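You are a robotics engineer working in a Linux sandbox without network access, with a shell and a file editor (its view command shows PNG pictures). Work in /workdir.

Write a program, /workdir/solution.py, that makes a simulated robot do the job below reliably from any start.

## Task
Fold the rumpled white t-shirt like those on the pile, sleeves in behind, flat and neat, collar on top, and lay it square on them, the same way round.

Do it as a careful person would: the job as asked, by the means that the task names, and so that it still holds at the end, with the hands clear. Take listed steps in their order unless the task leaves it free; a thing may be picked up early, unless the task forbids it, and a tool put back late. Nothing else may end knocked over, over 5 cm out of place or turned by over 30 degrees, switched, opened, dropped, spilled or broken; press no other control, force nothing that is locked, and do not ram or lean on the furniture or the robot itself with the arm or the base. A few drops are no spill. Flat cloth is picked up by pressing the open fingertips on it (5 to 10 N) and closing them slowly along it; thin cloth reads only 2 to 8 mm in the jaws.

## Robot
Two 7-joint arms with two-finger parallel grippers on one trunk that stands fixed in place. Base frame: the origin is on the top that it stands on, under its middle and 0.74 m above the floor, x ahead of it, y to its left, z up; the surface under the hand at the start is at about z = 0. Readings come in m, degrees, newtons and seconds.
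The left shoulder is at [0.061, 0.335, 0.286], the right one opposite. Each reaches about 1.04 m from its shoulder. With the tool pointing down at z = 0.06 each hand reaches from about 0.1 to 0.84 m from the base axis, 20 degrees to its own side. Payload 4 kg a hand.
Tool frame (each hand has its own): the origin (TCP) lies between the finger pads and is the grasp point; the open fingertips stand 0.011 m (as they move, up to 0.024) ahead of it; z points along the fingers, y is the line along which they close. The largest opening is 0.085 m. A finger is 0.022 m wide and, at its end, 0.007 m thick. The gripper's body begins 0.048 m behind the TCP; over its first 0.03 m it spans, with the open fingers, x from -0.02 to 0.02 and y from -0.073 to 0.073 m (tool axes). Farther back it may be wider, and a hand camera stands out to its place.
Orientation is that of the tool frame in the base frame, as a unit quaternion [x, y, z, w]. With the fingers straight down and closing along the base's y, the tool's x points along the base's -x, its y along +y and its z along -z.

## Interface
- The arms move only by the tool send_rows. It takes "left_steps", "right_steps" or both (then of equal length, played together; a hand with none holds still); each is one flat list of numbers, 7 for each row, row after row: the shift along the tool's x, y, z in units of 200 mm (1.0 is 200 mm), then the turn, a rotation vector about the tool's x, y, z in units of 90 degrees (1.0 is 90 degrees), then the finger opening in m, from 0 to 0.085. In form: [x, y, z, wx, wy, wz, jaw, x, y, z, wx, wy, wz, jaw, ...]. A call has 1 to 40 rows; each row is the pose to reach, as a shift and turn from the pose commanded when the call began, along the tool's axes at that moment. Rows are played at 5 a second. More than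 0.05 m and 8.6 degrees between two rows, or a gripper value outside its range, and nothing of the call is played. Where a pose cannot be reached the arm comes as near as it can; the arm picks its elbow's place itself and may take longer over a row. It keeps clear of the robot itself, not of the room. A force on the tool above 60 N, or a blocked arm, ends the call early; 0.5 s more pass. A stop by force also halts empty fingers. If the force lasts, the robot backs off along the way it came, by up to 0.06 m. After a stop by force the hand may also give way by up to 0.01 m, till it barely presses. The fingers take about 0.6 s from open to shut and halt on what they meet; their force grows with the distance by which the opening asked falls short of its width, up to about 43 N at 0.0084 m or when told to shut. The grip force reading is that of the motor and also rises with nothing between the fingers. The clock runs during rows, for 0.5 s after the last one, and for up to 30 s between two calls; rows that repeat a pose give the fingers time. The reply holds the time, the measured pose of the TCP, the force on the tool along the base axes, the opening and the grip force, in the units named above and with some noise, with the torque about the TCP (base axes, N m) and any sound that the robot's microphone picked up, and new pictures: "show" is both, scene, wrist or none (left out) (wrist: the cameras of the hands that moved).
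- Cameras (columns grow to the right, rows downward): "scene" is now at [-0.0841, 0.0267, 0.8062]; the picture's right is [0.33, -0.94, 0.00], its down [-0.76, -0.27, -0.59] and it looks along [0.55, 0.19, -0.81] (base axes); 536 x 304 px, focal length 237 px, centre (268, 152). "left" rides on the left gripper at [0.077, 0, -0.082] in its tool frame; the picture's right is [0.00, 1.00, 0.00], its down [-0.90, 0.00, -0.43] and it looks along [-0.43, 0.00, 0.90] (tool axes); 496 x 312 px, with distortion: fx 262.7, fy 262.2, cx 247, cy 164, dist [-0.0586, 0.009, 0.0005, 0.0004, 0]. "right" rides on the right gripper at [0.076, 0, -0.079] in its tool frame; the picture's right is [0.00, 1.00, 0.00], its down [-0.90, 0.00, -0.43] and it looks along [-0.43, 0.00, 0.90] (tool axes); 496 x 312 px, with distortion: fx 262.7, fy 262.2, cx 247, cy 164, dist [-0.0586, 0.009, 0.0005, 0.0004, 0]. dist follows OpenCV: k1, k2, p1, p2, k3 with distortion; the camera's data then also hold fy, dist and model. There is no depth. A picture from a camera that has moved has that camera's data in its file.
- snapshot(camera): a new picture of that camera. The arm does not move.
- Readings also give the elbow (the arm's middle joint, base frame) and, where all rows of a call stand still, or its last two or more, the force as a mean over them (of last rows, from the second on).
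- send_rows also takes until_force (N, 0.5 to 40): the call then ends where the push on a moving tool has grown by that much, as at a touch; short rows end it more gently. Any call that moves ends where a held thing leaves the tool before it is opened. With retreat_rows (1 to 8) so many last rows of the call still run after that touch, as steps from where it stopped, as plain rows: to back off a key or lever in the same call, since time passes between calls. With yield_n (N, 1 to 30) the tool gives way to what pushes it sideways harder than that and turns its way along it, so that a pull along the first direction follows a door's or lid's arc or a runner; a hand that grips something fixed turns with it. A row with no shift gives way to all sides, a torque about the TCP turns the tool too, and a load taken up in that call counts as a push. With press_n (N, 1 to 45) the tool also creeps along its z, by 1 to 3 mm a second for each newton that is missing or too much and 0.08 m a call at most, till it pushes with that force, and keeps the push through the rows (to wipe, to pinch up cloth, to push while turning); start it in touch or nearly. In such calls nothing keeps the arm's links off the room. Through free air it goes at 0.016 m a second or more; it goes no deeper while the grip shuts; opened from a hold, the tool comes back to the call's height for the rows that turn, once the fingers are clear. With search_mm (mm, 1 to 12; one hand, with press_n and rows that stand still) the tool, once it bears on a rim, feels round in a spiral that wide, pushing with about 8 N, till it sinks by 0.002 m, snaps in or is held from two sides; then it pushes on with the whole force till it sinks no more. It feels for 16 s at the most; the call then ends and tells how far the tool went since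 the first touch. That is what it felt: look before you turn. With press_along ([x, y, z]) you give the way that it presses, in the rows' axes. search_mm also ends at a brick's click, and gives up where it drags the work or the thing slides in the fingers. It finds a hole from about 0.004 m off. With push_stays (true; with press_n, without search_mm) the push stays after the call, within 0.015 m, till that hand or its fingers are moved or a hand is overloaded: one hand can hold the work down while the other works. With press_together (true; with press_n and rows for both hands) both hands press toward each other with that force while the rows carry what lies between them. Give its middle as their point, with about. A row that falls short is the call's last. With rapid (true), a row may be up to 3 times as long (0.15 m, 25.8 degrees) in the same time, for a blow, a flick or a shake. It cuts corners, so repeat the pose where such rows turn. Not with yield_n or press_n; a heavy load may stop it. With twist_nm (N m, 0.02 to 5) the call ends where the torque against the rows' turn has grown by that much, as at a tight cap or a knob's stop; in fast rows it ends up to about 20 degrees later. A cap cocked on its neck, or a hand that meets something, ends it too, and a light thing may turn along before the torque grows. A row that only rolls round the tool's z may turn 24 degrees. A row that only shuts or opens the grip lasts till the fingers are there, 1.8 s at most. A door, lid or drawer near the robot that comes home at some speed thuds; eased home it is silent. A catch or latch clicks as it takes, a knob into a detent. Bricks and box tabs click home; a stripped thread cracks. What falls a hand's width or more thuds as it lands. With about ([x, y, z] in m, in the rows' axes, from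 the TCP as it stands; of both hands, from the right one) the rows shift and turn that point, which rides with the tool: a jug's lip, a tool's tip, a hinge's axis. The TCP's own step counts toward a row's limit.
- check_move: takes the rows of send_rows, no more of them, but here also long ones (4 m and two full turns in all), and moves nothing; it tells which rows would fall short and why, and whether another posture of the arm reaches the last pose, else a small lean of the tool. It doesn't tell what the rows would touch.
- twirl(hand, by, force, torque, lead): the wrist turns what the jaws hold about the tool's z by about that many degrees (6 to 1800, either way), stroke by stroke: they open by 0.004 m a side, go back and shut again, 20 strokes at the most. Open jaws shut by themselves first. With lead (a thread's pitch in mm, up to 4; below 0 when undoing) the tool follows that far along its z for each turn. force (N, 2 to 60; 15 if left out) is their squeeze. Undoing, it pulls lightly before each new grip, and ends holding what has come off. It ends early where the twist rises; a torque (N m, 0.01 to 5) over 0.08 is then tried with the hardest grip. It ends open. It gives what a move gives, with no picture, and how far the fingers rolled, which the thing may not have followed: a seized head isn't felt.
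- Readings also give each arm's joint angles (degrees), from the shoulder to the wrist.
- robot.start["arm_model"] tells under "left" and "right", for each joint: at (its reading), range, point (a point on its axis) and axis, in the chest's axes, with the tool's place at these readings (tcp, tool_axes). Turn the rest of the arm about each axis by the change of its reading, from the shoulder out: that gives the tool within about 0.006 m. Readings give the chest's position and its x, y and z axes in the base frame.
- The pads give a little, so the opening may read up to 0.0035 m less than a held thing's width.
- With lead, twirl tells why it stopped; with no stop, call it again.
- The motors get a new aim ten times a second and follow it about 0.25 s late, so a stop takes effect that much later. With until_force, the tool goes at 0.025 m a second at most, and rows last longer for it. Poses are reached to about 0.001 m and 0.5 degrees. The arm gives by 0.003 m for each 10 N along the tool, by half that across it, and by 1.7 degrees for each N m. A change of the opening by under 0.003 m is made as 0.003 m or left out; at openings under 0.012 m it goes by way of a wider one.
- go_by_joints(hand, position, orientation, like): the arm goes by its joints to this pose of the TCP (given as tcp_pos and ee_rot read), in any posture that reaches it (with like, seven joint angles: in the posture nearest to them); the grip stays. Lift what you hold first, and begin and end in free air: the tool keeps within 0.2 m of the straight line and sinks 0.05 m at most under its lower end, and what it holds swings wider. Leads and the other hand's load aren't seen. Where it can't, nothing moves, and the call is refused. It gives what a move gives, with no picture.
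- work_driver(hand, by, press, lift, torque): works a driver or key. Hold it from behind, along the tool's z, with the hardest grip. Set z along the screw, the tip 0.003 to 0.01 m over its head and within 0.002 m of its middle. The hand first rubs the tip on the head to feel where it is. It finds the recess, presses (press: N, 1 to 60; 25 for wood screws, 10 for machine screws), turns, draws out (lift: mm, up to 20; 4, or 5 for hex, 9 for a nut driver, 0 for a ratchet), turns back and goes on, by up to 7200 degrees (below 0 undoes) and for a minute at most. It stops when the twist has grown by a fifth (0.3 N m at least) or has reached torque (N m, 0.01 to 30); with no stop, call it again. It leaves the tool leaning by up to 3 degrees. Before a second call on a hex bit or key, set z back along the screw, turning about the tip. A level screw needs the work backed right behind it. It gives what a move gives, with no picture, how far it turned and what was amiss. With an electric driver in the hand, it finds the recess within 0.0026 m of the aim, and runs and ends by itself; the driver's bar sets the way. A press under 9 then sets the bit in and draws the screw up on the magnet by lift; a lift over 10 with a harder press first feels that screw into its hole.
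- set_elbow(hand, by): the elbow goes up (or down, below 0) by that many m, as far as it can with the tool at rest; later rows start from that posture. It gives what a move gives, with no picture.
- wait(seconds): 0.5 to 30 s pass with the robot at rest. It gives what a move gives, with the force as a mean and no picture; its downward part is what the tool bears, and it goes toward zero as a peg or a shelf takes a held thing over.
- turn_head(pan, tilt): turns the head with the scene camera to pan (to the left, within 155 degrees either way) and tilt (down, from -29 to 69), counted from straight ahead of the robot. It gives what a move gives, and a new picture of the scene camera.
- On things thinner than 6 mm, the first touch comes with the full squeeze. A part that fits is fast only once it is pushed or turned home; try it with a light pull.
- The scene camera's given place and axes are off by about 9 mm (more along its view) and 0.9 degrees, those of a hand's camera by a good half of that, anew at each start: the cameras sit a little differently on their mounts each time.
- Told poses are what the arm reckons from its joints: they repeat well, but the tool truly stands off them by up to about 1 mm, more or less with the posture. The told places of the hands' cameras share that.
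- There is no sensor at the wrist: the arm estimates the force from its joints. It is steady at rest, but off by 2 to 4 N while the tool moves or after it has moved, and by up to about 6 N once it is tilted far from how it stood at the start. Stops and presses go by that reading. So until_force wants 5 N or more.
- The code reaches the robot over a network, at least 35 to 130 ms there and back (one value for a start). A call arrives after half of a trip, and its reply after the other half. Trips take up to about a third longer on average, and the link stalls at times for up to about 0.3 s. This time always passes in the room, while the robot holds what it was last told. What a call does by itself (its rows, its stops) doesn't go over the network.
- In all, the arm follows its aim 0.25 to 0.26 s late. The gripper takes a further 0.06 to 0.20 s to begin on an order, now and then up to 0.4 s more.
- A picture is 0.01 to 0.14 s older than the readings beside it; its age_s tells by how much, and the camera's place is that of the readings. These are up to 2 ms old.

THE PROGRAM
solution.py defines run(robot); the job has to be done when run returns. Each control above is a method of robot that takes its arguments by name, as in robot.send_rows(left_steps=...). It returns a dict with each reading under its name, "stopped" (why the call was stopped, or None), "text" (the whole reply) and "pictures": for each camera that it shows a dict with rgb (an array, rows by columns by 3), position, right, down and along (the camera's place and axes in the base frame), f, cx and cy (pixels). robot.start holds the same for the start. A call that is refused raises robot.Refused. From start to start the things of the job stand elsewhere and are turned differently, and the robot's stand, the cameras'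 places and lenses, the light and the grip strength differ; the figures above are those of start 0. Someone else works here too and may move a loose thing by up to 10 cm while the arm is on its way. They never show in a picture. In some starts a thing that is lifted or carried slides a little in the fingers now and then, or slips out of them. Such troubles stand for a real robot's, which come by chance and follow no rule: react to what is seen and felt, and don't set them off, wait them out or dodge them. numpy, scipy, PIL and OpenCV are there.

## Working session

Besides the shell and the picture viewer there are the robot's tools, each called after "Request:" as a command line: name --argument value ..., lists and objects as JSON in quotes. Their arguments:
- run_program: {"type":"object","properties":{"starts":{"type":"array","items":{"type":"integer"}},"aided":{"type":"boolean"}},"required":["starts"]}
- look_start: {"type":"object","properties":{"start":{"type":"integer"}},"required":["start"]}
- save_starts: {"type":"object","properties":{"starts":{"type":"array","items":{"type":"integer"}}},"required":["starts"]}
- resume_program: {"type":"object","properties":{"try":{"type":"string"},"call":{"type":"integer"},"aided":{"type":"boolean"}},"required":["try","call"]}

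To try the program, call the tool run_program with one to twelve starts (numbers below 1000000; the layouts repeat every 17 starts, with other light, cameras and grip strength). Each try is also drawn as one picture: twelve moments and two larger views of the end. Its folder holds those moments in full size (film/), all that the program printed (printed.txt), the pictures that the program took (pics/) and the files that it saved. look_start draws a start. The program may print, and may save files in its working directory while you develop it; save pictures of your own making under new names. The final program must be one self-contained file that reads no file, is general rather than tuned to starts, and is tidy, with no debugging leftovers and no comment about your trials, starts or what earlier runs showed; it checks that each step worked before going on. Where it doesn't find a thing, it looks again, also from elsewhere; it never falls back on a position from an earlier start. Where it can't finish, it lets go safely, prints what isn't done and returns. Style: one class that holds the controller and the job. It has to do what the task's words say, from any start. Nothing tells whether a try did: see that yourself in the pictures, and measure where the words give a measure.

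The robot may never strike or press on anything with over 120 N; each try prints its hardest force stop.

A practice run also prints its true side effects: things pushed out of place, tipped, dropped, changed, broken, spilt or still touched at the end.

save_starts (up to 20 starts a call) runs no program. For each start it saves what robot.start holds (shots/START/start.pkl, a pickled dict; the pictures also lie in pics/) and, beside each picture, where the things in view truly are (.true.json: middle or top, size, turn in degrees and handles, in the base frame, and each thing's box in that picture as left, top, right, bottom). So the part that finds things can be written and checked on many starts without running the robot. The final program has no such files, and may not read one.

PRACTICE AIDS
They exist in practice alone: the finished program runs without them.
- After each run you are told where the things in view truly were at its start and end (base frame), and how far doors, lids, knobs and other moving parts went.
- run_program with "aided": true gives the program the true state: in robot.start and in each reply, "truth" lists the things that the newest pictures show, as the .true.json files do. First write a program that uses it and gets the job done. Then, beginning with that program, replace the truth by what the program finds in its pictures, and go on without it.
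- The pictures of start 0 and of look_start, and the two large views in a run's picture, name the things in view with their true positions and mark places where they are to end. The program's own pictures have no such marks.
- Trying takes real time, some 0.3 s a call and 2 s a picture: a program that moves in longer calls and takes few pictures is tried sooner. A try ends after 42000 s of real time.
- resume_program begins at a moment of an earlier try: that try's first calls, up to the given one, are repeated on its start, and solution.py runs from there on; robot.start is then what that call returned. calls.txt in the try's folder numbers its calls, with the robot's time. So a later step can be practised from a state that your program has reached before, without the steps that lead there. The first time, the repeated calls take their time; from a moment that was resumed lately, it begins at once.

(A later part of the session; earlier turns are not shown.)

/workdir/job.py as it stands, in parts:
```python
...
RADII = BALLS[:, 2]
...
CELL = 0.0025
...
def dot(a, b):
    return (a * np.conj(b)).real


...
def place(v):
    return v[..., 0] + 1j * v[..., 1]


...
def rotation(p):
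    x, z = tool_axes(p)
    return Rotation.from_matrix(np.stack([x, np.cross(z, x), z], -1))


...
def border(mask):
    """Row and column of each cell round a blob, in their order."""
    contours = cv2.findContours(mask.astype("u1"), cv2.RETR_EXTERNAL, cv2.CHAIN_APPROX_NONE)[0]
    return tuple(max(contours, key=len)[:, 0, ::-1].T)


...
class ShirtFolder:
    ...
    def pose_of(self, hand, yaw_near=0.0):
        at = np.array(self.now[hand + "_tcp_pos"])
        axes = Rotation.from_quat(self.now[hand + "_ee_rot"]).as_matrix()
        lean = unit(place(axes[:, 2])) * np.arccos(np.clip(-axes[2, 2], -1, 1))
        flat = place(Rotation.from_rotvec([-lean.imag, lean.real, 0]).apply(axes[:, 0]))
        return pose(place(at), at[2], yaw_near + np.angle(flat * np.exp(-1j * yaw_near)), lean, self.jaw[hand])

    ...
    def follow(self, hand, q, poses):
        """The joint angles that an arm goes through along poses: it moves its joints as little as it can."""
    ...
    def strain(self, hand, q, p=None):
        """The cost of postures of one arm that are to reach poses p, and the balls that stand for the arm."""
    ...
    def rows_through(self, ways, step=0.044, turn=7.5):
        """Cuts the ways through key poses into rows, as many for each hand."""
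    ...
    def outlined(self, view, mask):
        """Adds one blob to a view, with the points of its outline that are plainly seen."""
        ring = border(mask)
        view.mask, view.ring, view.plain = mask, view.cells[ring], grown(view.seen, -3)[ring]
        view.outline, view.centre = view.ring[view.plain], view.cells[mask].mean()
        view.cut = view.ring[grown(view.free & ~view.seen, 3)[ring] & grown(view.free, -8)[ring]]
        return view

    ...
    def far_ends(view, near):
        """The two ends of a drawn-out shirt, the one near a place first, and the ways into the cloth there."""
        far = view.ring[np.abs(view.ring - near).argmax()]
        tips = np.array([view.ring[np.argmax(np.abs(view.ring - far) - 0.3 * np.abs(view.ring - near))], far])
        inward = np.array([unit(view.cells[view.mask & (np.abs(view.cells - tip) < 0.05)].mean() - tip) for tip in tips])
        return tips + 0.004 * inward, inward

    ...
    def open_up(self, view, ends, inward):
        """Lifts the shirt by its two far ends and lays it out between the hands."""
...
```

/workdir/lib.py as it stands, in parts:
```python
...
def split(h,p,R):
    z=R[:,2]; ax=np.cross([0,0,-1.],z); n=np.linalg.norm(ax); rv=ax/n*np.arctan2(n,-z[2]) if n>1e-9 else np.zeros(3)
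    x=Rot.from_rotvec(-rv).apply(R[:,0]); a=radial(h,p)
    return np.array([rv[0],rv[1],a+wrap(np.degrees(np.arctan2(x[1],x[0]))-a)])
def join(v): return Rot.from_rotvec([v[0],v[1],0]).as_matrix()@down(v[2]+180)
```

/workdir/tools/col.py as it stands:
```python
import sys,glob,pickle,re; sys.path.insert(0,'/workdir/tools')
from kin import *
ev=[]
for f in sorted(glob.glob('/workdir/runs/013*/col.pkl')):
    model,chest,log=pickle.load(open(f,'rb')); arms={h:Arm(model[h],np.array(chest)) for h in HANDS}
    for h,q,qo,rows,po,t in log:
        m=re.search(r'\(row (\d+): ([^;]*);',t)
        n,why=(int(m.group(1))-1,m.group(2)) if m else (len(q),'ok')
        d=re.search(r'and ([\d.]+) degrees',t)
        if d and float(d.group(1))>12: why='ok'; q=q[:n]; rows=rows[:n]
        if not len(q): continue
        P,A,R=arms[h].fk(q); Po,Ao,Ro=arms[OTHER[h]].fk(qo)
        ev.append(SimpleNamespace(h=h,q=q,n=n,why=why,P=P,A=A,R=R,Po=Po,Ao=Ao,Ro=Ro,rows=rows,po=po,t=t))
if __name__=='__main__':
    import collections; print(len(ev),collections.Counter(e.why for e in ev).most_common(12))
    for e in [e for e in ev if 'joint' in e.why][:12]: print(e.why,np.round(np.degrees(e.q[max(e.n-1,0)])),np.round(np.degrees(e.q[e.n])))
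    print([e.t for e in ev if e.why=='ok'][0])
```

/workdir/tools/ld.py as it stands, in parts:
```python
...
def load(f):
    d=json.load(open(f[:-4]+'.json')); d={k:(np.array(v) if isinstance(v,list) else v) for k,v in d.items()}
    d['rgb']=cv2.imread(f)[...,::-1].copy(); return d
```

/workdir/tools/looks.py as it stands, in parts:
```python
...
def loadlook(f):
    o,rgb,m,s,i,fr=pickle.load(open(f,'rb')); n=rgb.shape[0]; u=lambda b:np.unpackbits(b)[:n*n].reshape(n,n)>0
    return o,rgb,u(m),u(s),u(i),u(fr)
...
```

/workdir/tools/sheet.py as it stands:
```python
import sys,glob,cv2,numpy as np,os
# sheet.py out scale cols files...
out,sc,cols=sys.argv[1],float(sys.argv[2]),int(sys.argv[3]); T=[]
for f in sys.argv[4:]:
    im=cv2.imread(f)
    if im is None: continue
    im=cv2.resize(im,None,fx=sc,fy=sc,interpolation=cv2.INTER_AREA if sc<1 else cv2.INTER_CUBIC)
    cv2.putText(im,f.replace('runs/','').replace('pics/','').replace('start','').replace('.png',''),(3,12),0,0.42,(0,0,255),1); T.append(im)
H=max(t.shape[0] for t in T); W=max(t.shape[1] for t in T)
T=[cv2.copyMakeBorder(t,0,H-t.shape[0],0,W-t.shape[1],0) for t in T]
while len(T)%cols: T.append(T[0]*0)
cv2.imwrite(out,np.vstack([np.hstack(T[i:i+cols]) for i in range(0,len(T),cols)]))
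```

View /workdir/view/s.png

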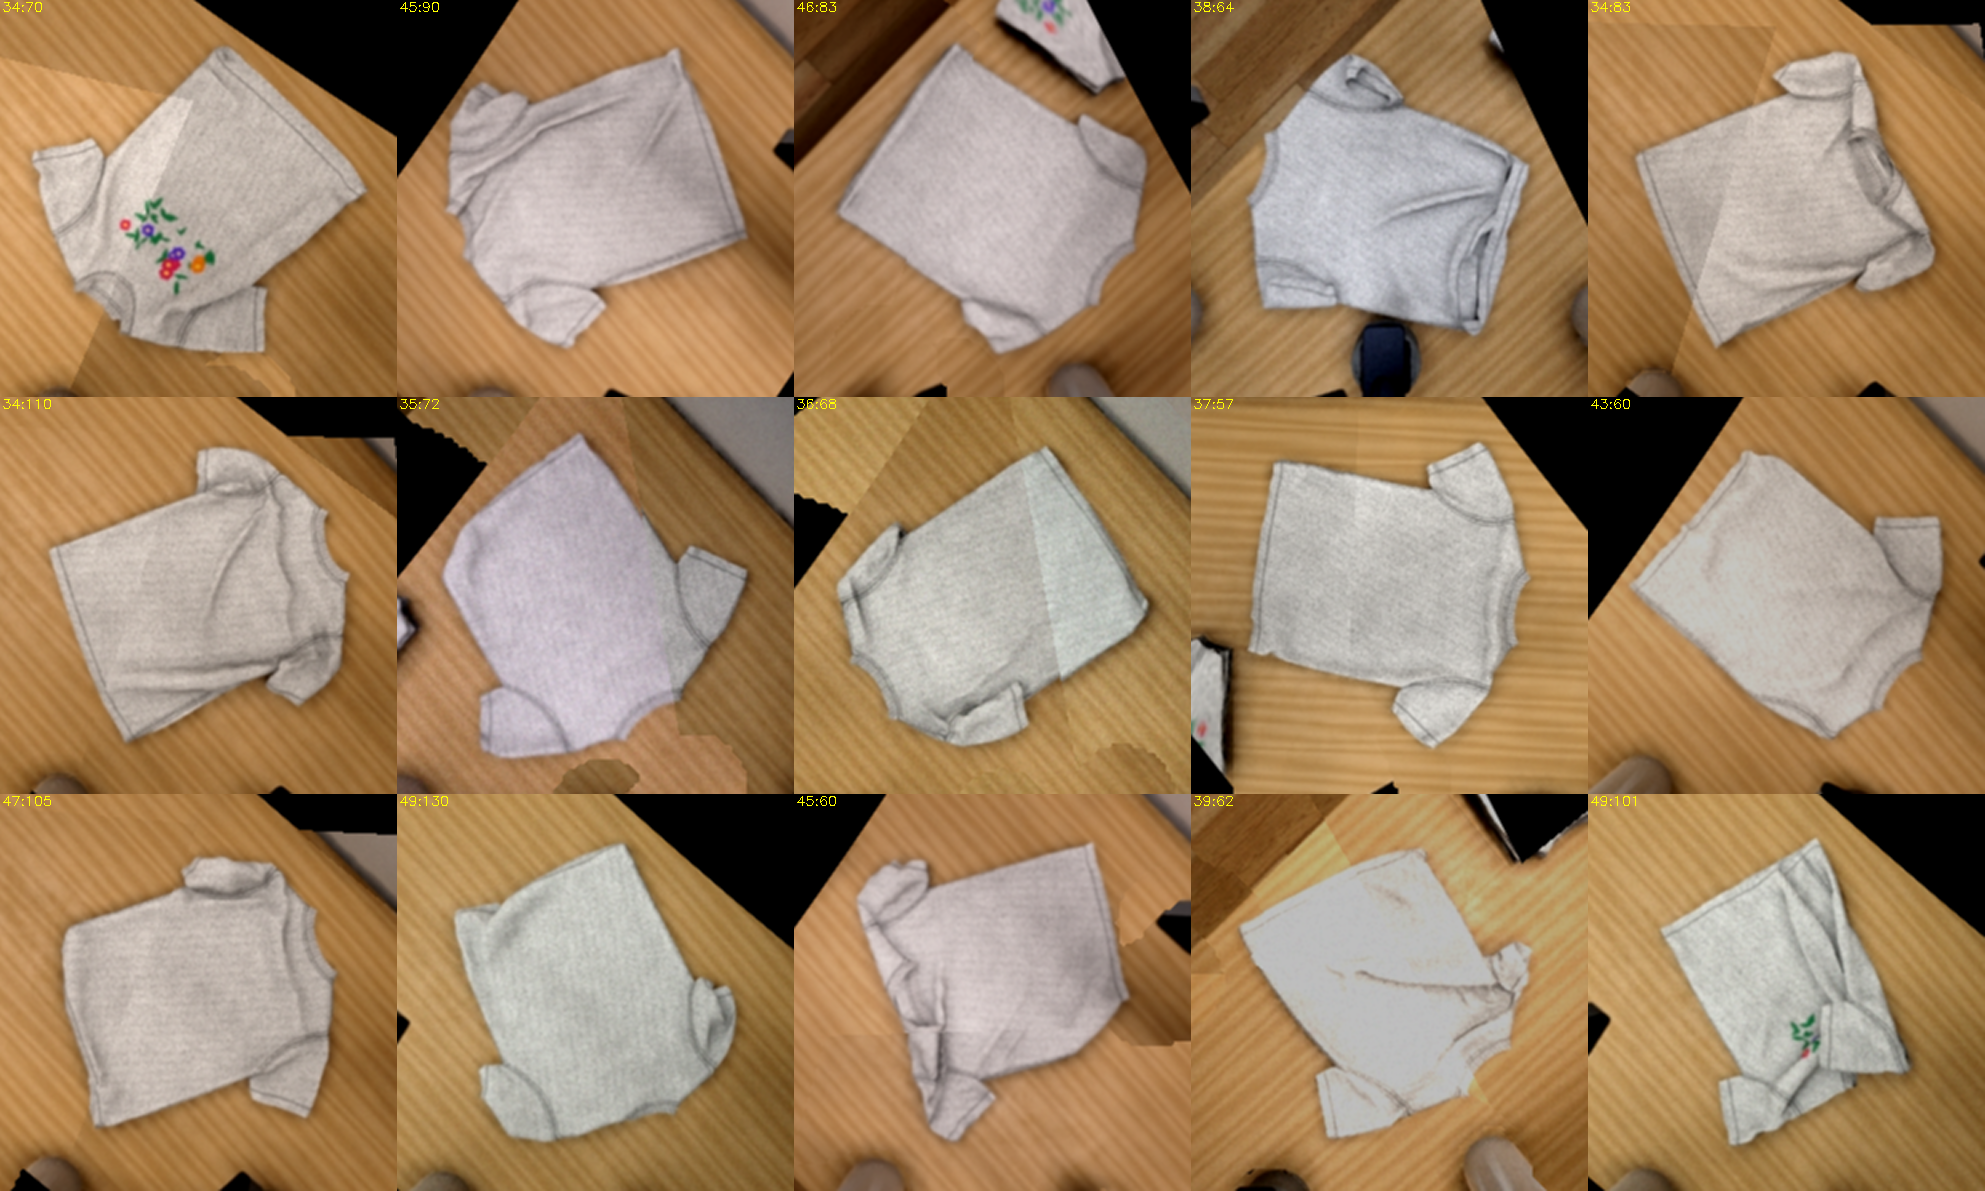

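```bash
cd /workdir && cat > tools/times.py <<'EOF'
import sys,re,glob,collections
T=collections.defaultdict(lambda:[0,0,0])
for f in glob.glob(f'runs/{sys.argv[1]}_*/log.txt'):
    t0=0; prev=''
    for l in open(f):
        m=re.match(r'\[\d+\] t=([\d.]+) real=(\d+) (\S+) (\S*)',l)
        if m:
            k='<'.join(m[4].split('<')[:3]); kk=k+(' (first after)' if prev.startswith('move<handle') else ''); prev=k
            T[kk][0]+=1; T[kk][1]+=float(m[1])-t0; T[kk][2]+=int(m[2]); t0=float(m[1])
for k,v in sorted(T.items(),key=lambda x:-x[1][2])[:14]: print(f'{k:45s} n={v[0]:4d} sim/call {v[1]/v[0]:5.1f} real/call {v[2]/v[0]:6.1f} total/lane {v[2]/12:6.0f}')
EOF
python tools/times.py 014; grep -h -B3 -A3 'STOP=\|!!\|REFUSED' runs/014_start{39,46,47,49}/log.txt | cut -c1-260 | grep -v TRUE | head -70
```

```text
move<go<pinch                                 n= 159 sim/call   2.3 real/call   74.2 total/lane    983
move<handle<draw_out                          n=  32 sim/call   8.7 real/call  278.9 total/lane    744
move<handle<lay_face_down                     n=  27 sim/call   8.8 real/call  316.4 total/lane    712
move<handle<open_up                           n=  17 sim/call   7.8 real/call  333.2 total/lane    472
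travel<approach<handle                        n= 298 sim/call   4.9 real/call   13.3 total/lane    331
travel<watch<look                             n= 333 sim/call   3.1 real/call    8.7 total/lane    242
move<handle<fold                              n=  21 sim/call   4.0 real/call  131.4 total/lane    230
travel<watch<look (first after)               n=  89 sim/call   4.6 real/call   15.1 total/lane    112
move<watch<look                               n= 210 sim/call   1.1 real/call    3.9 total/lane     68
move<approach<handle                          n= 130 sim/call   1.3 real/call    4.7 total/lane     51
move<handle<draw_out (first after)            n=  13 sim/call   2.1 real/call   43.7 total/lane     47
move<let_go<spread_out                        n=  64 sim/call   1.4 real/call    7.2 total/lane     38
move<handle<lay_face_down (first after)       n=   9 sim/call   1.4 real/call   37.0 total/lane     28
pan_round<find_table<run                      n=  60 sim/call   2.4 real/call    5.5 total/lane     28
[110] t=311.1 real=14 14 move<go<pinch<handle
     l [0.144, -0.242, 0.049] F[2.1, -1.1, 0.2] w0.0299 g0.0 q[92, 48, 12, 87, -3, 39, -39]
     r [0.351, -0.386, 0.043] F[0.4, 0.3, -1.5] w0.0297 g0.1 q[-22, 30, -14, 134, 23, 18, -56]
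   !! left hand out of reach, approached as far as the arm can: row 5 (row 5: the arm would meet the robot's body; short by 0.003 m and 1.0 degrees)
trying again: a move ended early: out of reach
   audit ['let_go', 'spread_out', 'run']: left 8.0@2 right 0.0@0 clash 0.1@0 of 3
[111] t=312.6 real=43 3 move<let_go<spread_out<run
--
[106] t=337.9 real=166 20 move<handle<fold<fold_in_half
     l [0.21, -0.347, 0.043] F[1.6, 1.2, 0.5] w0.03 g0.1 q[74, 85, -11, 2, 3, 101, 135]
     r [0.327, -0.432, 0.051] F[2.2, -0.7, 0.1] w0.03 g0.0 q[-36, 33, -18, 125, 14, 35, -23]
   !! left hand out of reach, approached as far as the arm can: row 18 (row 18: joint 4 at its end (1 is at the shoulder); short by 0.015 m and 0.0 degrees)
starting over: a move ended early: out of reach
   audit ['let_go', 'run']: left 20.6@1 right 0.0@0 clash 4.8@2 of 3
[107] t=340.5 real=71 3 move<let_go<run
     l [0.21, -0.344, 0.085] F[0.9, 0.0, -0.6] w0.05 g0.1 q[74, 81, -5, 2, -2, 104, 135]
   !! left hand out of reach, approached as far as the arm can: row 3 (row 3: joint 4 at its end (1 is at the shoulder); short by 0.041 m and 0.0 degrees)
the left hand stays low: a move ended early: out of reach
   audit ['let_go', 'run']: left 14.5@0 right 0.0@0 clash 0.8@0 of 3
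[108] t=342.1 real=41 3 move<let_go<run
--
   audit ['travel', 'watch', 'look']: left 31.7@0 right 0.0@0 clash 0.3@0 of 1
[109] t=343.4 real=10 1 move<travel<watch<look
     l [0.209, -0.342, 0.104] F[1.5, 0.4, -0.1] w0.05 g0.0 q[74, 80, -5, 2, -3, 105, 135]
   !! left hand out of reach, approached as far as the arm can: row 1 (row 1: joint 4 at its end (1 is at the shoulder); short by 0.021 m and 0.0 degrees)
trying again: a move ended early: out of reach
   audit ['let_go', 'spread_out', 'run']: left 24.5@1 right 0.0@0 clash 0.4@1 of 2
[110] t=344.9 real=4 2 move<let_go<spread_out<run
--
     r [0.36, -0.248, 0.3] F[1.3, -0.1, -0.2] w0.05 g0.1 q[9, 2, -6, 106, 0, 72, 0] UNLIKE [15, 2, 0, 106, 0, 72, 0]
[119] t=373.9 real=12 go_by_joints travel<approach<handle<draw_out
     r [-0.066, 0.133, 0.3] F[0.9, 0.3, -0.8] w0.05 g0.1 q[103, 24, -2, 77, 1, 79, -1]
  REFUSED go_by_joints it found no way there; nothing moved
trying again: the left hand cannot get there: it found no way there; nothing moved
   audit ['let_go', 'spread_out', 'run']: left 0.0@0 right 5.3@0 clash 0.0@0 of 2
[121] t=374.9 real=2 2 move<let_go<spread_out<run
--
     l [0.373, 0.314, 0.026] F[0.3, 1.5, 3.8] w0.0029 g3.2 q[3, 33, 0, 132, 0, 15, 1]
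     r [0.299, -0.112, 0.028] F[-2.7, -1.9, 15.5] w0.0035 g6.8 q[35, 34, -9, 129, 15, 18, 97]
   audit ['handle', 'open_up', 'spread_out']: left 0.0@0 right 7.0@3 clash 0.0@0 of 37
[54] t=163.0 real=366 37 move<handle<open_up<spread_out STOP=stopped in row 29 (right hand): the arm was blocked (upper arm on something outside); the commanded pose is now the measured one
     l [0.546, 0.22, 0.088] F[-0.3, 0.1, -0.5] w0.0029 g2.3 q[12, 40, -1, 93, 1, 48, 18]
     r [0.282, -0.122, 0.086] F[-0.9, 1.7, -2.2] w0.0035 g6.2 q[7, 34, -51, 127, 44, 41, 37]
trying again: a move ended early: stopped in row 29 (right hand): the arm was blocked (upper arm on something outside); the commanded pose is now the measured one
--
     l [0.36, 0.249, 0.3] F[0.5, -1.3, -1.0] w0.0851 g0.0 q[33, 1, 19, 107, 0, 72, 1] UNLIKE [15, 2, 0, 106, 0, 72, 0]
[59] t=177.1 real=11 go_by_joints travel<approach<handle<draw_out
     r [0.341, -0.197, 0.3] F[0.8, 2.2, 0.8] w0.0851 g0.0 q[31, 1, 6, 107, 0, 72, 0] UNLIKE [25, 2, 0, 106, 0, 72, 0]
  REFUSED go_by_joints it found no way there; nothing moved
trying again: the left hand cannot get there: it found no way there; nothing moved
   audit ['let_go', 'spread_out', 'run']: left 0.0@0 right 6.8@0 clash 0.0@0 of 2
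[61] t=178.1 real=2 2 move<let_go<spread_out<run
```

```bash
cd /workdir && grep -h -A2 'move<go<pinch' runs/014_*/log.txt | grep -o 'F\[.*g[0-9.]*' | awk '{print $3,$4,$5}' | tr -d ']' | sort -k2 | awk '{printf "%s/%s/%s ",$1,$2,$3} END{print ""}' | fold -w 220 | head -20; grep -n -B8 'not there' runs/014_start37/log.txt | cut -c1-200 | tail -12; ls runs/014_start37/pics | grep png | tr '\n' ' '; head -c 600 runs/014_start37/calls.txt
```

```text
4.5/w0.0/g10.4 7.5/w0.0019/g25.8 7.0/w0.002/g21.9 6.1/w0.002/g33.3 3.9/w0.002/g38.1 6.2/w0.0021/g29.1 3.0/w0.0021/g29.6 6.8/w0.0021/g5.0 7.9/w0.0021/g5.0 2.4/w0.0023/g20.6 6.3/w0.0023/g21.9 4.3/w0.0023/g25.7 2.8/w0.0023/
g30.2 4.0/w0.0023/g30.9 2.6/w0.0023/g9.5 3.2/w0.0023/g9.7 6.6/w0.0024/g10.8 6.7/w0.0024/g11.5 3.0/w0.0024/g14.0 5.6/w0.0024/g18.5 6.0/w0.0024/g22.4 4.6/w0.0024/g35.9 5.6/w0.0024/g37.1 3.8/w0.0024/g37.5 8.4/w0.0024/g37.8 
4.5/w0.0024/g37.9 3.9/w0.0024/g4.5 4.9/w0.0024/g5.1 1.8/w0.0027/g19.4 3.9/w0.0027/g21.4 1.9/w0.0027/g21.5 7.5/w0.0027/g31.3 3.0/w0.0027/g33.8 3.8/w0.0027/g38.1 4.4/w0.0027/g38.1 4.8/w0.0027/g4.5 7.2/w0.0027/g4.6 2.5/w0.0
027/g5.0 1.8/w0.0027/g5.6 1.7/w0.0027/g8.6 0.2/w0.0027/g9.1 5.0/w0.0028/g10.0 6.2/w0.0028/g10.6 3.6/w0.0028/g25.1 10.0/w0.0028/g30.5 2.3/w0.0028/g30.7 5.0/w0.0028/g30.9 4.0/w0.0028/g31.0 4.0/w0.0029/g3.1 3.8/w0.0029/g3.2
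 4.2/w0.0029/g3.5 4.5/w0.0029/g4.4 2.3/w0.003/g16.8 5.1/w0.003/g26.4 10.9/w0.003/g4.2 9.6/w0.003/g4.5 2.1/w0.0031/g12.3 1.7/w0.0031/g12.7 1.9/w0.0031/g20.4 4.5/w0.0031/g22.0 5.2/w0.0031/g22.1 3.0/w0.0031/g3.9 3.2/w0.0031
/g3.9 2.9/w0.0032/g11.6 13.6/w0.0032/g12.4 4.4/w0.0032/g12.4 7.4/w0.0032/g19.4 4.1/w0.0032/g20.5 5.9/w0.0032/g20.5 2.6/w0.0032/g22.2 4.8/w0.0032/g24.6 5.1/w0.0032/g24.8 5.5/w0.0032/g25.0 5.2/w0.0032/g25.8 6.9/w0.0032/g26
.3 12.7/w0.0032/g28.4 5.1/w0.0032/g29.5 1.7/w0.0032/g30.4 3.7/w0.0032/g30.7 5.6/w0.0032/g30.7 8.2/w0.0032/g30.9 7.0/w0.0032/g31.2 8.1/w0.0032/g33.9 3.6/w0.0032/g37.6 5.8/w0.0032/g5.3 7.3/w0.0032/g5.6 6.8/w0.0032/g5.7 7.9
/w0.0032/g5.7 4.4/w0.0032/g8.8 4.1/w0.0032/g8.9 4.2/w0.0032/g8.9 3.6/w0.0032/g9.0 5.3/w0.0032/g9.0 3.2/w0.0032/g9.2 6.5/w0.0034/g7.5 7.6/w0.0034/g8.6 1.9/w0.0034/g9.5 1.7/w0.0034/g9.8 11.7/w0.0035/g10.9 2.7/w0.0035/g10.9
 16.1/w0.0035/g11.0 4.0/w0.0035/g11.3 -0.2/w0.0035/g11.8 5.5/w0.0035/g21.8 6.9/w0.0035/g22.2 5.8/w0.0035/g26.6 7.6/w0.0035/g29.7 2.7/w0.0035/g30.5 11.3/w0.0035/g4.7 9.7/w0.0035/g4.8 7.1/w0.0035/g5.4 15.1/w0.0035/g5.6 10.
3/w0.0035/g5.9 8.0/w0.0035/g6.0 10.0/w0.0035/g6.8 15.5/w0.0035/g6.8 4.4/w0.0035/g7.1 5.4/w0.0035/g7.2 1.3/w0.0035/g7.3 6.6/w0.0035/g7.4 6.5/w0.0035/g7.5 3.6/w0.0035/g7.6 1.6/w0.0035/g7.7 6.6/w0.0035/g7.7 6.8/w0.0035/g8.3
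 6.5/w0.0035/g8.4 6.6/w0.0035/g8.5 10.2/w0.0035/g8.7 4.1/w0.0035/g8.9 3.4/w0.0035/g9.4 3.1/w0.0035/g9.9 4.3/w0.0036/g10.4 4.4/w0.0036/g10.6 7.6/w0.0036/g10.6 3.4/w0.0036/g12.1 10.8/w0.0036/g12.4 3.9/w0.0036/g13.3 6.2/w0.
0036/g13.3 4.1/w0.0036/g13.8 6.3/w0.0036/g14.3 3.8/w0.0036/g24.5 4.3/w0.0036/g24.6 4.9/w0.0036/g24.6 9.1/w0.0036/g24.8 9.4/w0.0036/g24.8 10.7/w0.0036/g33.3 11.0/w0.0036/g35.6 4.2/w0.0036/g36.0 4.8/w0.0036/g4.7 4.7/w0.003
6/g5.0 6.4/w0.0036/g6.8 6.3/w0.0036/g7.6 5.5/w0.0036/g8.2 5.7/w0.0036/g8.2 5.7/w0.0037/g20.8 4.9/w0.0037/g20.9 9.5/w0.0037/g21.7 4.1/w0.0037/g7.2 2.6/w0.0037/g7.6 7.2/w0.0038/g30.7 5.6/w0.0039/g30.4 11.8/w0.0039/g30.6 4.
1/w0.0039/g31.0 2.3/w0.0039/g8.3 3.6/w0.0039/g8.6 2.1/w0.004/g33.9 3.0/w0.004/g6.6 3.5/w0.004/g6.9 5.2/w0.004/g9.4 3.1/w0.0041/g10.8 2.2/w0.0041/g11.4 1.9/w0.0041/g11.9 2.9/w0.0041/g11.9 4.5/w0.0041/g12.1 3.2/w0.0041/g21
.5 8.6/w0.0041/g21.5 4.5/w0.0041/g21.6 8.0/w0.0041/g21.9 3.7/w0.0041/g22.0 3.1/w0.0041/g22.1 9.4/w0.0041/g30.7 7.6/w0.0041/g30.8 5.9/w0.0041/g30.9 2.8/w0.0041/g4.8 4.5/w0.0041/g5.7 2.2/w0.0041/g5.8 5.0/w0.0041/g6.0 6.9/w
0.0041/g6.0 9.5/w0.0041/g6.0 5.9/w0.0041/g6.8 6.5/w0.0041/g6.9 6.2/w0.0041/g7.0 8.9/w0.0041/g7.3 5.4/w0.0041/g7.7 4.5/w0.0041/g8.4 7.5/w0.0041/g8.4 4.9/w0.0041/g8.7 4.6/w0.0041/g9.1 5.0/w0.0041/g9.2 4.4/w0.0041/g9.3 4.2/
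w0.0041/g9.4 6.6/w0.0041/g9.5 5.2/w0.0041/g9.7 3.6/w0.0042/g16.0 6.2/w0.0042/g26.0 10.9/w0.0042/g8.6 16.2/w0.0042/g8.7 3.9/w0.0043/g21.9 4.3/w0.0043/g24.9 14.7/w0.0043/g26.5 7.2/w0.0043/g7.5 6.7/w0.0043/g7.9 7.3/w0.0044/
g10.3 6.0/w0.0044/g24.5 10.0/w0.0044/g33.9 5.6/w0.0044/g34.0 8.9/w0.0044/g9.8 4.4/w0.0045/g9.0 4.8/w0.0045/g9.0 9.9/w0.0046/g25.7 8.3/w0.0046/g7.8 4.4/w0.0046/g8.5 9.3/w0.0048/g24.3 6.5/w0.0048/g6.2 4.7/w0.0048/g6.9 5.9/
w0.0049/g21.5 5.8/w0.0053/g34.5 19.3/w0.0065/g4.4 12.6/w0.0065/g4.6 4.5/w0.0075/g2.6 4.5/w0.0075/g2.7 -1.5/w0.0297/g0.1 0.2/w0.0299/g0.0 -1.0/w0.0299/g0.1 
190-HANDLE fold cost 0.3 total 0.6 {'right': ['(0.471,-0.282)', 0, '(0.541,0.078)', 0, 0], 'left': ['(0.315,-0.250)', 0, '(0.385,0.108)', 0, 11]}
191-[76] t=246.9 real=10 go_by_joints travel<approach<handle<fold
192-     r [0.471, -0.281, 0.125] F[0.3, 1.5, 0.1] w0.0853 g0.1 q[5, 34, 1, 98, -4, 59, -13]
193-[77] t=254.0 real=19 go_by_joints travel<approach<handle<fold
194-     l [0.315, -0.25, 0.125] F[0.7, 0.2, 0.1] w0.0303 g0.1 q[65, 53, -2, 56, 2, 71, 124]
195-[78] t=255.3 real=4 1 move<approach<handle<fold
196-     l [0.316, -0.25, 0.124] F[0.9, 0.6, 0.2] w0.0303 g0.2 q[65, 53, -3, 56, 2, 71, 124]
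197-     r [0.471, -0.283, 0.126] F[0.2, 0.4, -1.1] w0.0299 g0.1 q[5, 34, 1, 97, -4, 60, -13]
198:   not there!
000_left.png 000_right.png 000_scene.png 001_scene.png 002_scene.png 003_scene.png 004_scene.png 005_scene.png 006_scene.png 007_scene.png 008_scene.png 011_left.png 013_left.png 016_left.png 018_left.png 020_scene.png 021_scene.png 022_scene.png 026_right.png 029_right.png 035_right.png 038_right.png 043_right.png 047_left.png 047_right.png 055_left.png 058_left.png 062_left.png 062_right.png 071_left.png 074_left.png 078_left.png 078_right.png 085_right.png 089_left.png 089_right.png 096_right.png 100_left.png 100_right.png 106_left.png 108_left.png 111_right.png 118_right.png 121_left.png 127_left.png 129_left.png 132_left.png 132_right.png 140_left.png 143_left.png 145_left.png 149_left.png 149_right.png 156_right.png 159_left.png 162_left.png 1 3.0 s turn_head
2 4.9 s turn_head
3 8.2 s turn_head
4 10.1 s turn_head
5 12.1 s turn_head
6 14.6 s turn_head
7 16.9 s turn_head
8 18.6 s turn_head
9 26.7 s go_by_joints
10 27.6 s send_rows
11 29.2 s go_by_joints
12 30.1 s send_rows
13 32.6 s go_by_joints
14 33.5 s send_rows
15 36.9 s go_by_joints
16 37.8 s send_rows
17 39.5 s turn_head
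18 41.8 s turn_head
19 43.5 s turn_head
20 51.7 s go_by_joints
21 53.1 s go_by_joints
22 54.0 s send_rows
23 59.2 s go_by_joints
24 60.6 s send_rows
25 63.4 s send_rows
26 72.2 s send_rows
27 78.8 s go_by_joints
28 80.4 s send_rows
29 89.0 s go_by_joints
30 90
```

```bash
cd /workdir && grep -h '^edges' runs/014_start47/log.txt | tail -1; for k in 34 35 36 37 38 39 42 43 45 46 47 49; do echo $k $(grep -h '^edges' runs/014_start$k/log.txt | head -1 | cut -c7-) '->' $(grep -h '^edges' runs/014_start$k/log.txt | tail -1 | cut -c7-| sed 's/, True//g;s/, False//g'); done | sed 's/True/W/g;s/False/-/g'; for k in 38 39 42; do ls runs/014_start$k/pics | grep left.png | sed 's/_left.png//' | while read n; do [ -f runs/014_start$k/pics/${n}_right.png ] && echo -n "$n "; done; echo; done; python tools/sheet.py view/s.png 0.8 4 runs/014_start37/pics/100_{left,right}.png runs/014_start42/pics/04[0-9]_{left,right}.png runs/014_start39/pics/0[78][0-9]_{left,right}.png 2>/dev/null
```

```text
edges [(45, 1.01, False), (135, 0.319, False), (-135, 0.75, True), (-45, 0.49, True)]
34 [(43, 0.99, -), (133, 0.265, -), (-137, 0.74, W), (-47, 0.535, W)] -> [(43, 1.008), (133, 0.299), (-137, 0.74), (-47, 0.535)]
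35 [(45, 0.715, -), (135, 0.275, -), (-135, 1.06, W), (-45, 0.545, W)] -> [(45, 0.701), (135, 0.275), (-135, 1.06), (-45, 0.541)]
36 [(45, 0.925, -), (135, 0.27, -), (-135, 0.78, W), (-45, 0.525, W)] -> [(45, 0.965), (135, 0.27), (-135, 0.78), (-45, 0.525)]
37 [(0, 0.765, W), (90, 0.41, -), (180, 0.065, -), (-90, 1.2, W)] -> [(0, 0.765), (90, 0.402), (180, 0.065), (-90, 1.2)]
38 [(45, 0.375, -), (135, 1.055, W), (-135, 0.44, W), (-45, 0.71, -)] -> [(45, 0.375), (135, 1.055), (-135, 0.44), (-45, 0.69)]
39 [(47, 0.365, -), (137, 0.845, W), (-133, 0.43, W), (-43, 0.885, -)] -> [(47, 0.365), (137, 0.845), (-133, 0.43), (-43, 0.885)]
42 [(45, 0.39, -), (135, 0.975, W), (-135, 0.445, W), (-45, 0.83, -)] -> [(45, 0.37), (135, 0.975), (-135, 0.445), (-45, 0.796)]
43 [(45, 1.045, -), (135, 0.275, -), (-135, 0.765, W), (-45, 0.555, W)] -> [(45, 1.045), (135, 0.275), (-135, 0.765), (-45, 0.533)]
45 [(45, 0.945, -), (135, 0.27, -), (-135, 0.8, W), (-45, 0.535, W)] -> [(45, 0.945), (135, 0.27), (-135, 0.8), (-45, 0.535)]
46 [(46, 0.37, -), (136, 0.845, W), (-134, 0.435, W), (-44, 0.91, -)] -> [(46, 0.35), (136, 0.845), (-134, 0.435), (-44, 0.904)]
47 [(45, 1.01, -), (135, 0.325, -), (-135, 0.75, W), (-45, 0.49, W)] -> [(45, 1.01), (135, 0.319), (-135, 0.75), (-45, 0.49)]
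49 [(45, 1.005, -), (135, 0.325, -), (-135, 0.76, W), (-45, 0.495, W)] -> [(45, 1.005), (135, 0.32), (-135, 0.76), (-45, 0.495)]
000 045 059 077 089 102 116 126 141 152 
000 050 068 084 096 110 123 135 149 160 173 184 206 
000 073 092 104 116 127 139 151 162 173 184 195 206 217 228 239 
```

View /workdir/view/s.png

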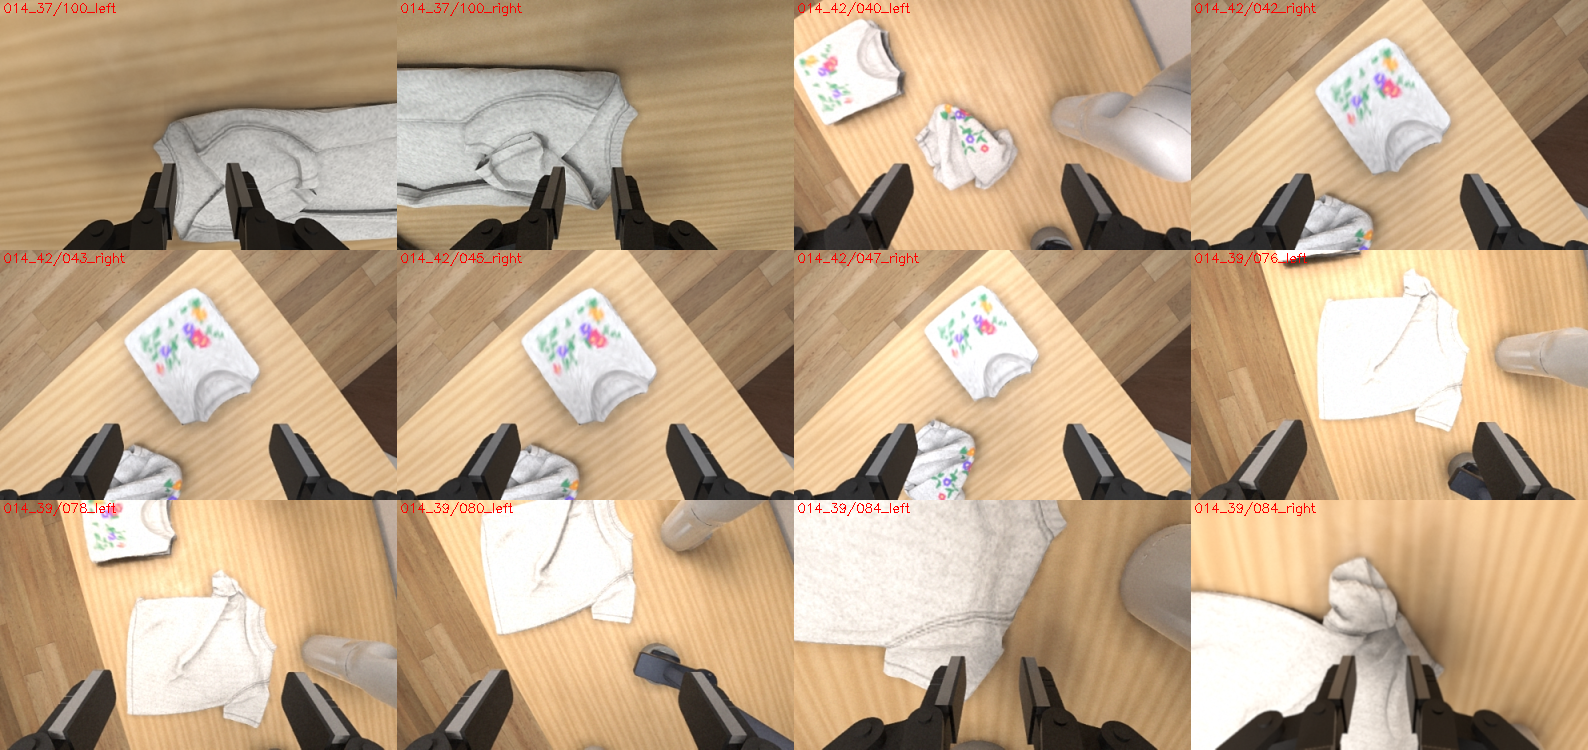

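```bash
cd /workdir && cat > tools/t1.py <<'EOF'
import sys,pickle; sys.path[:0]=['/workdir','/workdir/tools']
from job import *; from ld import load
from looks import loadlook
j=ShirtFolder(SimpleNamespace(start=pickle.load(open('shots/13/start.pkl','rb'))))
j.edges=[(np.exp(-1j*np.pi/4),0.49,True)]
for q in ([7,34,-51,127,44,41,37],[35,34,-9,129,15,18,97]):
    c,b=j.strain('right',np.radians(q)); print(c,np.round(0.49-dot(place(b),j.edges[0][0])-RADII,3))
o,rgb,m,s,i,fr=loadlook('runs/014_start39/look149.pkl'); o2,rgb2,m2,s2,*_=loadlook('runs/014_start39/look169.pkl')
T=[]
for r,mm,ss in((rgb,m,s),(rgb2,m2,s2)):
    im=r.copy(); im[border(mm)]=(255,0,0); T.append(im[::-1,::-1])
    px=r[ss].astype(int); 
    for lo,hi in((100,170),(170,190),(190,205),(205,220),(220,240),(240,256)):
        k=(px[:,2]>=lo)&(px[:,2]<hi); print(lo,hi,k.sum(),np.median(px[k],0) if k.any() else '')
cv2.imwrite('view/s.png',np.hstack(T)[...,::-1])
EOF
python tools/t1.py; cat tools/col5.py | head -30; grep -B2 -A1 'HANDLE open' runs/014_start47/log.txt | head -4 | cut -c1-200
```

```text
20.33589065677087 [0.114 0.086 0.052 0.006 0.047 0.09  0.129 0.155 0.163 0.174 0.245 0.155
 0.179]
0.0 [0.139 0.137 0.128 0.108 0.12  0.135 0.145 0.142 0.152 0.165 0.237 0.151
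 0.177]
100 170 45488 [226. 184. 135.]
170 190 5121 [255. 229. 177.]
190 205 1148 [254. 240. 196.]
205 220 1015 [235. 225. 213.]
220 240 3026 [249. 242. 233.]
240 256 14821 [254. 254. 252.]
100 170 46907 [248. 201. 148.]
170 190 18668 [255. 233. 177.]
190 205 5106 [255. 247. 195.]
205 220 1289 [255. 254. 209.]
220 240 1266 [251. 242. 231.]
240 256 6615 [255. 255. 254.]
from col import *
np.set_printoptions(precision=3,suppress=True,linewidth=170)
SH=np.array([0,0.25,0.5,0.75,1,1.25,1.5,1.75,2,2.25,2.45,2.66,2.83,3,2.68]); X=np.array([0]*10+[0.02,0,0,0,0.075])
th0=np.array([.07,.055,.05,.052,.065,.055,.048,.045,.055,.042,.052,.042,.05,.025,.035])
W=np.array([np.interp(SH,range(4),e) for e in np.eye(4)]).T
def balls(P,R): return W@P[...,[1,3,5,7],:]+X[:,None]*R[...,None,:,0]
def D(P,R,Po,Ro): return np.linalg.norm(balls(P,R)[...,:,None,:]-balls(Po,Ro)[...,None,:,:],axis=-1)
gap=lambda d,r:(d-r[:,None]-r).min((-1,-2))
F=[];H=[]
for e in ev:
    if e.why not in('ok','the arm would meet the other arm') or e.n==0 or 'short by 0.0 m' in e.t: continue
    d=D(e.P,e.R,e.Po,e.Ro); g=gap(d,th0); i=g[:e.n].argmin()
    if g[i]<0.08: F.append(d[i])
    if e.why!='ok': H.append(d[e.n])
F,H=np.array(F),np.array(H)
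def rep(r): print('free',np.percentile(gap(F,r),[0,1,5,25]),'hit',np.percentile(gap(H,r),[25,50,75,95,99,100]),r)
rep(th0)
s=optimize.least_squares(lambda r:np.r_[np.minimum(gap(F,r),0),3*np.maximum(gap(H,r),0),0.7*(r-th0)],th0,loss='soft_l1',f_scale=0.01); rep(s.x); r=s.x
B=[e for e in ev if 'body' in e.why and 'short by 0.0 m' not in e.t]
free=np.concatenate([balls(e.P[:e.n],e.R[:e.n])[:,6:] for e in ev if e.n>0 and ('ok' in e.why or 'meet' in e.why)]); hit=np.array([balls(e.P[e.n],e.R[e.n])[6:] for e in B])
def cap(c,a,b):
    t=np.clip(((c-a)@(b-a))/((b-a)@(b-a)),0,1); return np.linalg.norm(c-a-t[...,None]*(b-a),axis=-1)
def sg(c,p):
    g=np.min([cap(c,np.array([p[0],0,0.0]),np.array([p[0],0,0.8]))-p[1],cap(c,np.array([p[2],0,p[3]]),np.array([-0.16,0,p[3]]))-p[4]]+[cap(c,vector(b,0),vector(b,0.28))-0.05 for b in BASE.values()],axis=0)
    return (g-r[6:]).min(-1)
p0=np.array([-0.16,0.04,0.015,0.09,0.04]); near=free[sg(free,p0)<0.08]
for p in (p0,optimize.least_squares(lambda p:np.r_[np.minimum(sg(near,p),0),5*np.maximum(sg(hit,p),0),0.3*(p-p0)],p0).x): print(p,np.percentile(sg(near,p),[0,1,5,25]),np.sort(sg(hit,p)))
LOOK (0.328,0.115) area 0.073 cut 0
   TRUE {'centre': [0.338, 0.118, 0.009], 'corners': [[0.372, 0.349, 0.012], [0.211, 0.004, 0.002], [0.334, -0.135, 0.005], [0.461, 0.265, 0.01]], 'top_z': 0.036, 'own_corners': [[0.376, 0.351, 0.002]
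HANDLE open_up cost 5.4 total 5.5 {'right': ['(0.299,-0.112)', 0, '(0.347,-0.173)', -27, 0], 'left': ['(0.373,0.314)', 0, '(0.611,0.170)', -27, 0]}
[49] t=146.3 real=28 go_by_joints travel<approach<handle<open_up
```

View /workdir/view/s.png

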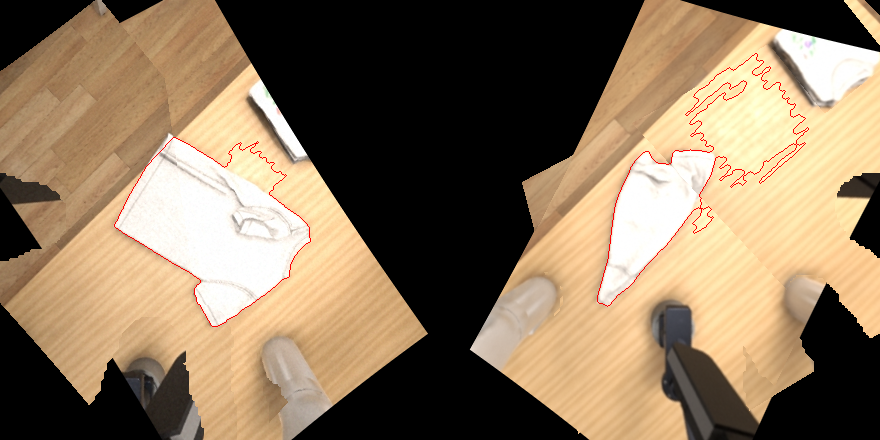

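```bash
cd /workdir && cat > tools/rp.py <<'EOF'
import sys,pickle,re,glob; sys.path[:0]=['/workdir','/workdir/tools']
from job import *; import dev; from dev import c2,deg,draw
from looks import loadlook
class Refused(Exception): pass
def folder(run,k):
    log=open(f'runs/{run}_start{k}/log.txt').read()
    j=ShirtFolder(SimpleNamespace(start=pickle.load(open(f'shots/{k%17}/start.pkl','rb')),Refused=Refused))
    j.edges=[(np.exp(1j*np.radians(a)),d,w) for a,d,w in eval(re.findall(r'^edges (.*)',log,re.M)[-1])]
    x,y,a,l,w,t=map(float,re.search(r'^pile \((\S+),(\S+)\) (\S+) (\S+)x(\S+) top (\S+)',log,re.M).groups())
    j.pile=SimpleNamespace(centre=complex(x,y),way=np.exp(1j*np.radians(a)),length=l,width=w,top=t); return j
def view_of(j,run,k,n):
    o,rgb,m,s,i,fr=loadlook(f'runs/{run}_start{k}/look{n:03d}.pkl'); st=np.arange(len(m))*CELL
    v=SimpleNamespace(cells=o+st[:,None]+1j*st,rgb=rgb.astype('f4'),seen=s,visible=s,ink=i,free=fr,cloth=m); return j.outlined(v,m)
def all_looks(run):
    for d in sorted(glob.glob(f'runs/{run}_*')):
        k=int(d.split('start')[1]); log=open(d+'/log.txt').read().split('\nLOOK ')[1:]
        for f,l in zip(sorted(glob.glob(d+'/look*.pkl')),log):
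            tr=re.search(r"TRUE (.*)",l); yield k,int(f[-7:-4]),eval(tr[1]) if tr else None,l
EOF
cat > tools/t1.py <<'EOF'
from rp import *
np.set_printoptions(linewidth=200,suppress=True,precision=3)
j=folder('014',47); v=view_of(j,'014',47,48); got=[]
j.handle=lambda ch,*a,**k: got.append(ch)
ends,inw=j.far_ends(v,0.299-0.14j); j.open_up(v,ends,inw); ch=got[0]; print(ch.cost,ch.hands); i=list(ch.hands).index('right'); print(ch.poses[i])
j.now=dict(j.now)
for h,P in zip(ch.hands,ch.poses):
    j.now[h+'_tcp_pos']=P[1,:3]; j.now[h+'_ee_rot']=rotation(P[1]).as_quat()
rows=j.rows_through({h:list(P[2:-1]) for h,P in zip(ch.hands,ch.poses)})['right']
q=j.follow('right',np.radians([35,34,-9,129,15,18,97]),rows); c,b=j.strain('right',q)
for n in range(0,len(q),2): print(n,rows[n,:3],np.degrees(q[n]).round(),c[n].round(1),(0.49-dot(place(b[n]),j.edges[3][0])-RADII).min().round(3))
EOF
cd tools; cd ..; python tools/t1.py
```

```text
4.947455855470481 ['right' 'left']
[[ 0.299 -0.109  0.125  3.041 -0.191  0.019  0.   ]
 [ 0.299 -0.109  0.024  3.041 -0.     0.     0.   ]
 [ 0.269 -0.102  0.349  2.897  0.424  0.464  0.   ]
 [ 0.164 -0.03   0.349  2.728 -0.08  -0.231  0.   ]
 [ 0.063  0.047  0.349  2.56  -0.002 -0.244  0.   ]
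 [ 0.309 -0.141  0.06   2.56  -0.     0.     0.   ]
 [ 0.348 -0.172  0.032  2.56  -0.     0.     0.   ]
 [ 0.348 -0.172  0.125  2.56   0.321 -0.211  0.   ]]
0 [ 0.295 -0.108  0.065] [ 33.  27. -13. 132.  22.  18. 107.] 0.0 0.111
2 [ 0.288 -0.106  0.146] [ 21.  10. -26. 135.  12.  22. 115.] 4.6 0.12
4 [ 0.28  -0.104  0.227] [  8.  -8. -32. 134. -15.  30. 141.] 1.2 0.159
6 [ 0.273 -0.102  0.308] [ 10. -23. -21. 130. -25.  43. 149.] 0.4 0.163
8 [ 0.254 -0.091  0.349] [  6. -26. -27. 121. -21.  54. 139.] 0.8 0.179
10 [ 0.224 -0.071  0.349] [ -3. -18. -46. 109. -12.  68. 121.] 0.1 0.176
12 [ 0.194 -0.05   0.349] [-15.  -3. -77.  97.   1.  81.  96.] 3.1 0.158
14 [ 0.164 -0.03   0.349] [  8.  21. -89.  88.  21. 101.  58.] 0.3 0.06
16 [0.097 0.022 0.349] [ 43.  29. -67.  80.  20. 101.  41.] 0.0 0.139
18 [0.087 0.029 0.32 ] [ 45.  29. -65.  85.  22.  95.  35.] 0.0 0.147
20 [ 0.136 -0.009  0.262] [ 31.  26. -68. 100.  23.  81.  42.] 0.0 0.101
22 [ 0.186 -0.047  0.205] [ 18.  26. -68. 112.  27.  67.  48.] 0.0 0.064
24 [ 0.235 -0.085  0.147] [  9.  30. -65. 122.  35.  54.  52.] 7.2 0.028
26 [ 0.284 -0.122  0.089] [  3.  35. -57. 128.  47.  43.  54.] 37.1 -0.013
28 [ 0.328 -0.157  0.046] [ -2.  41. -49. 129.  57.  36.  56.] 86.6 -0.052
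```

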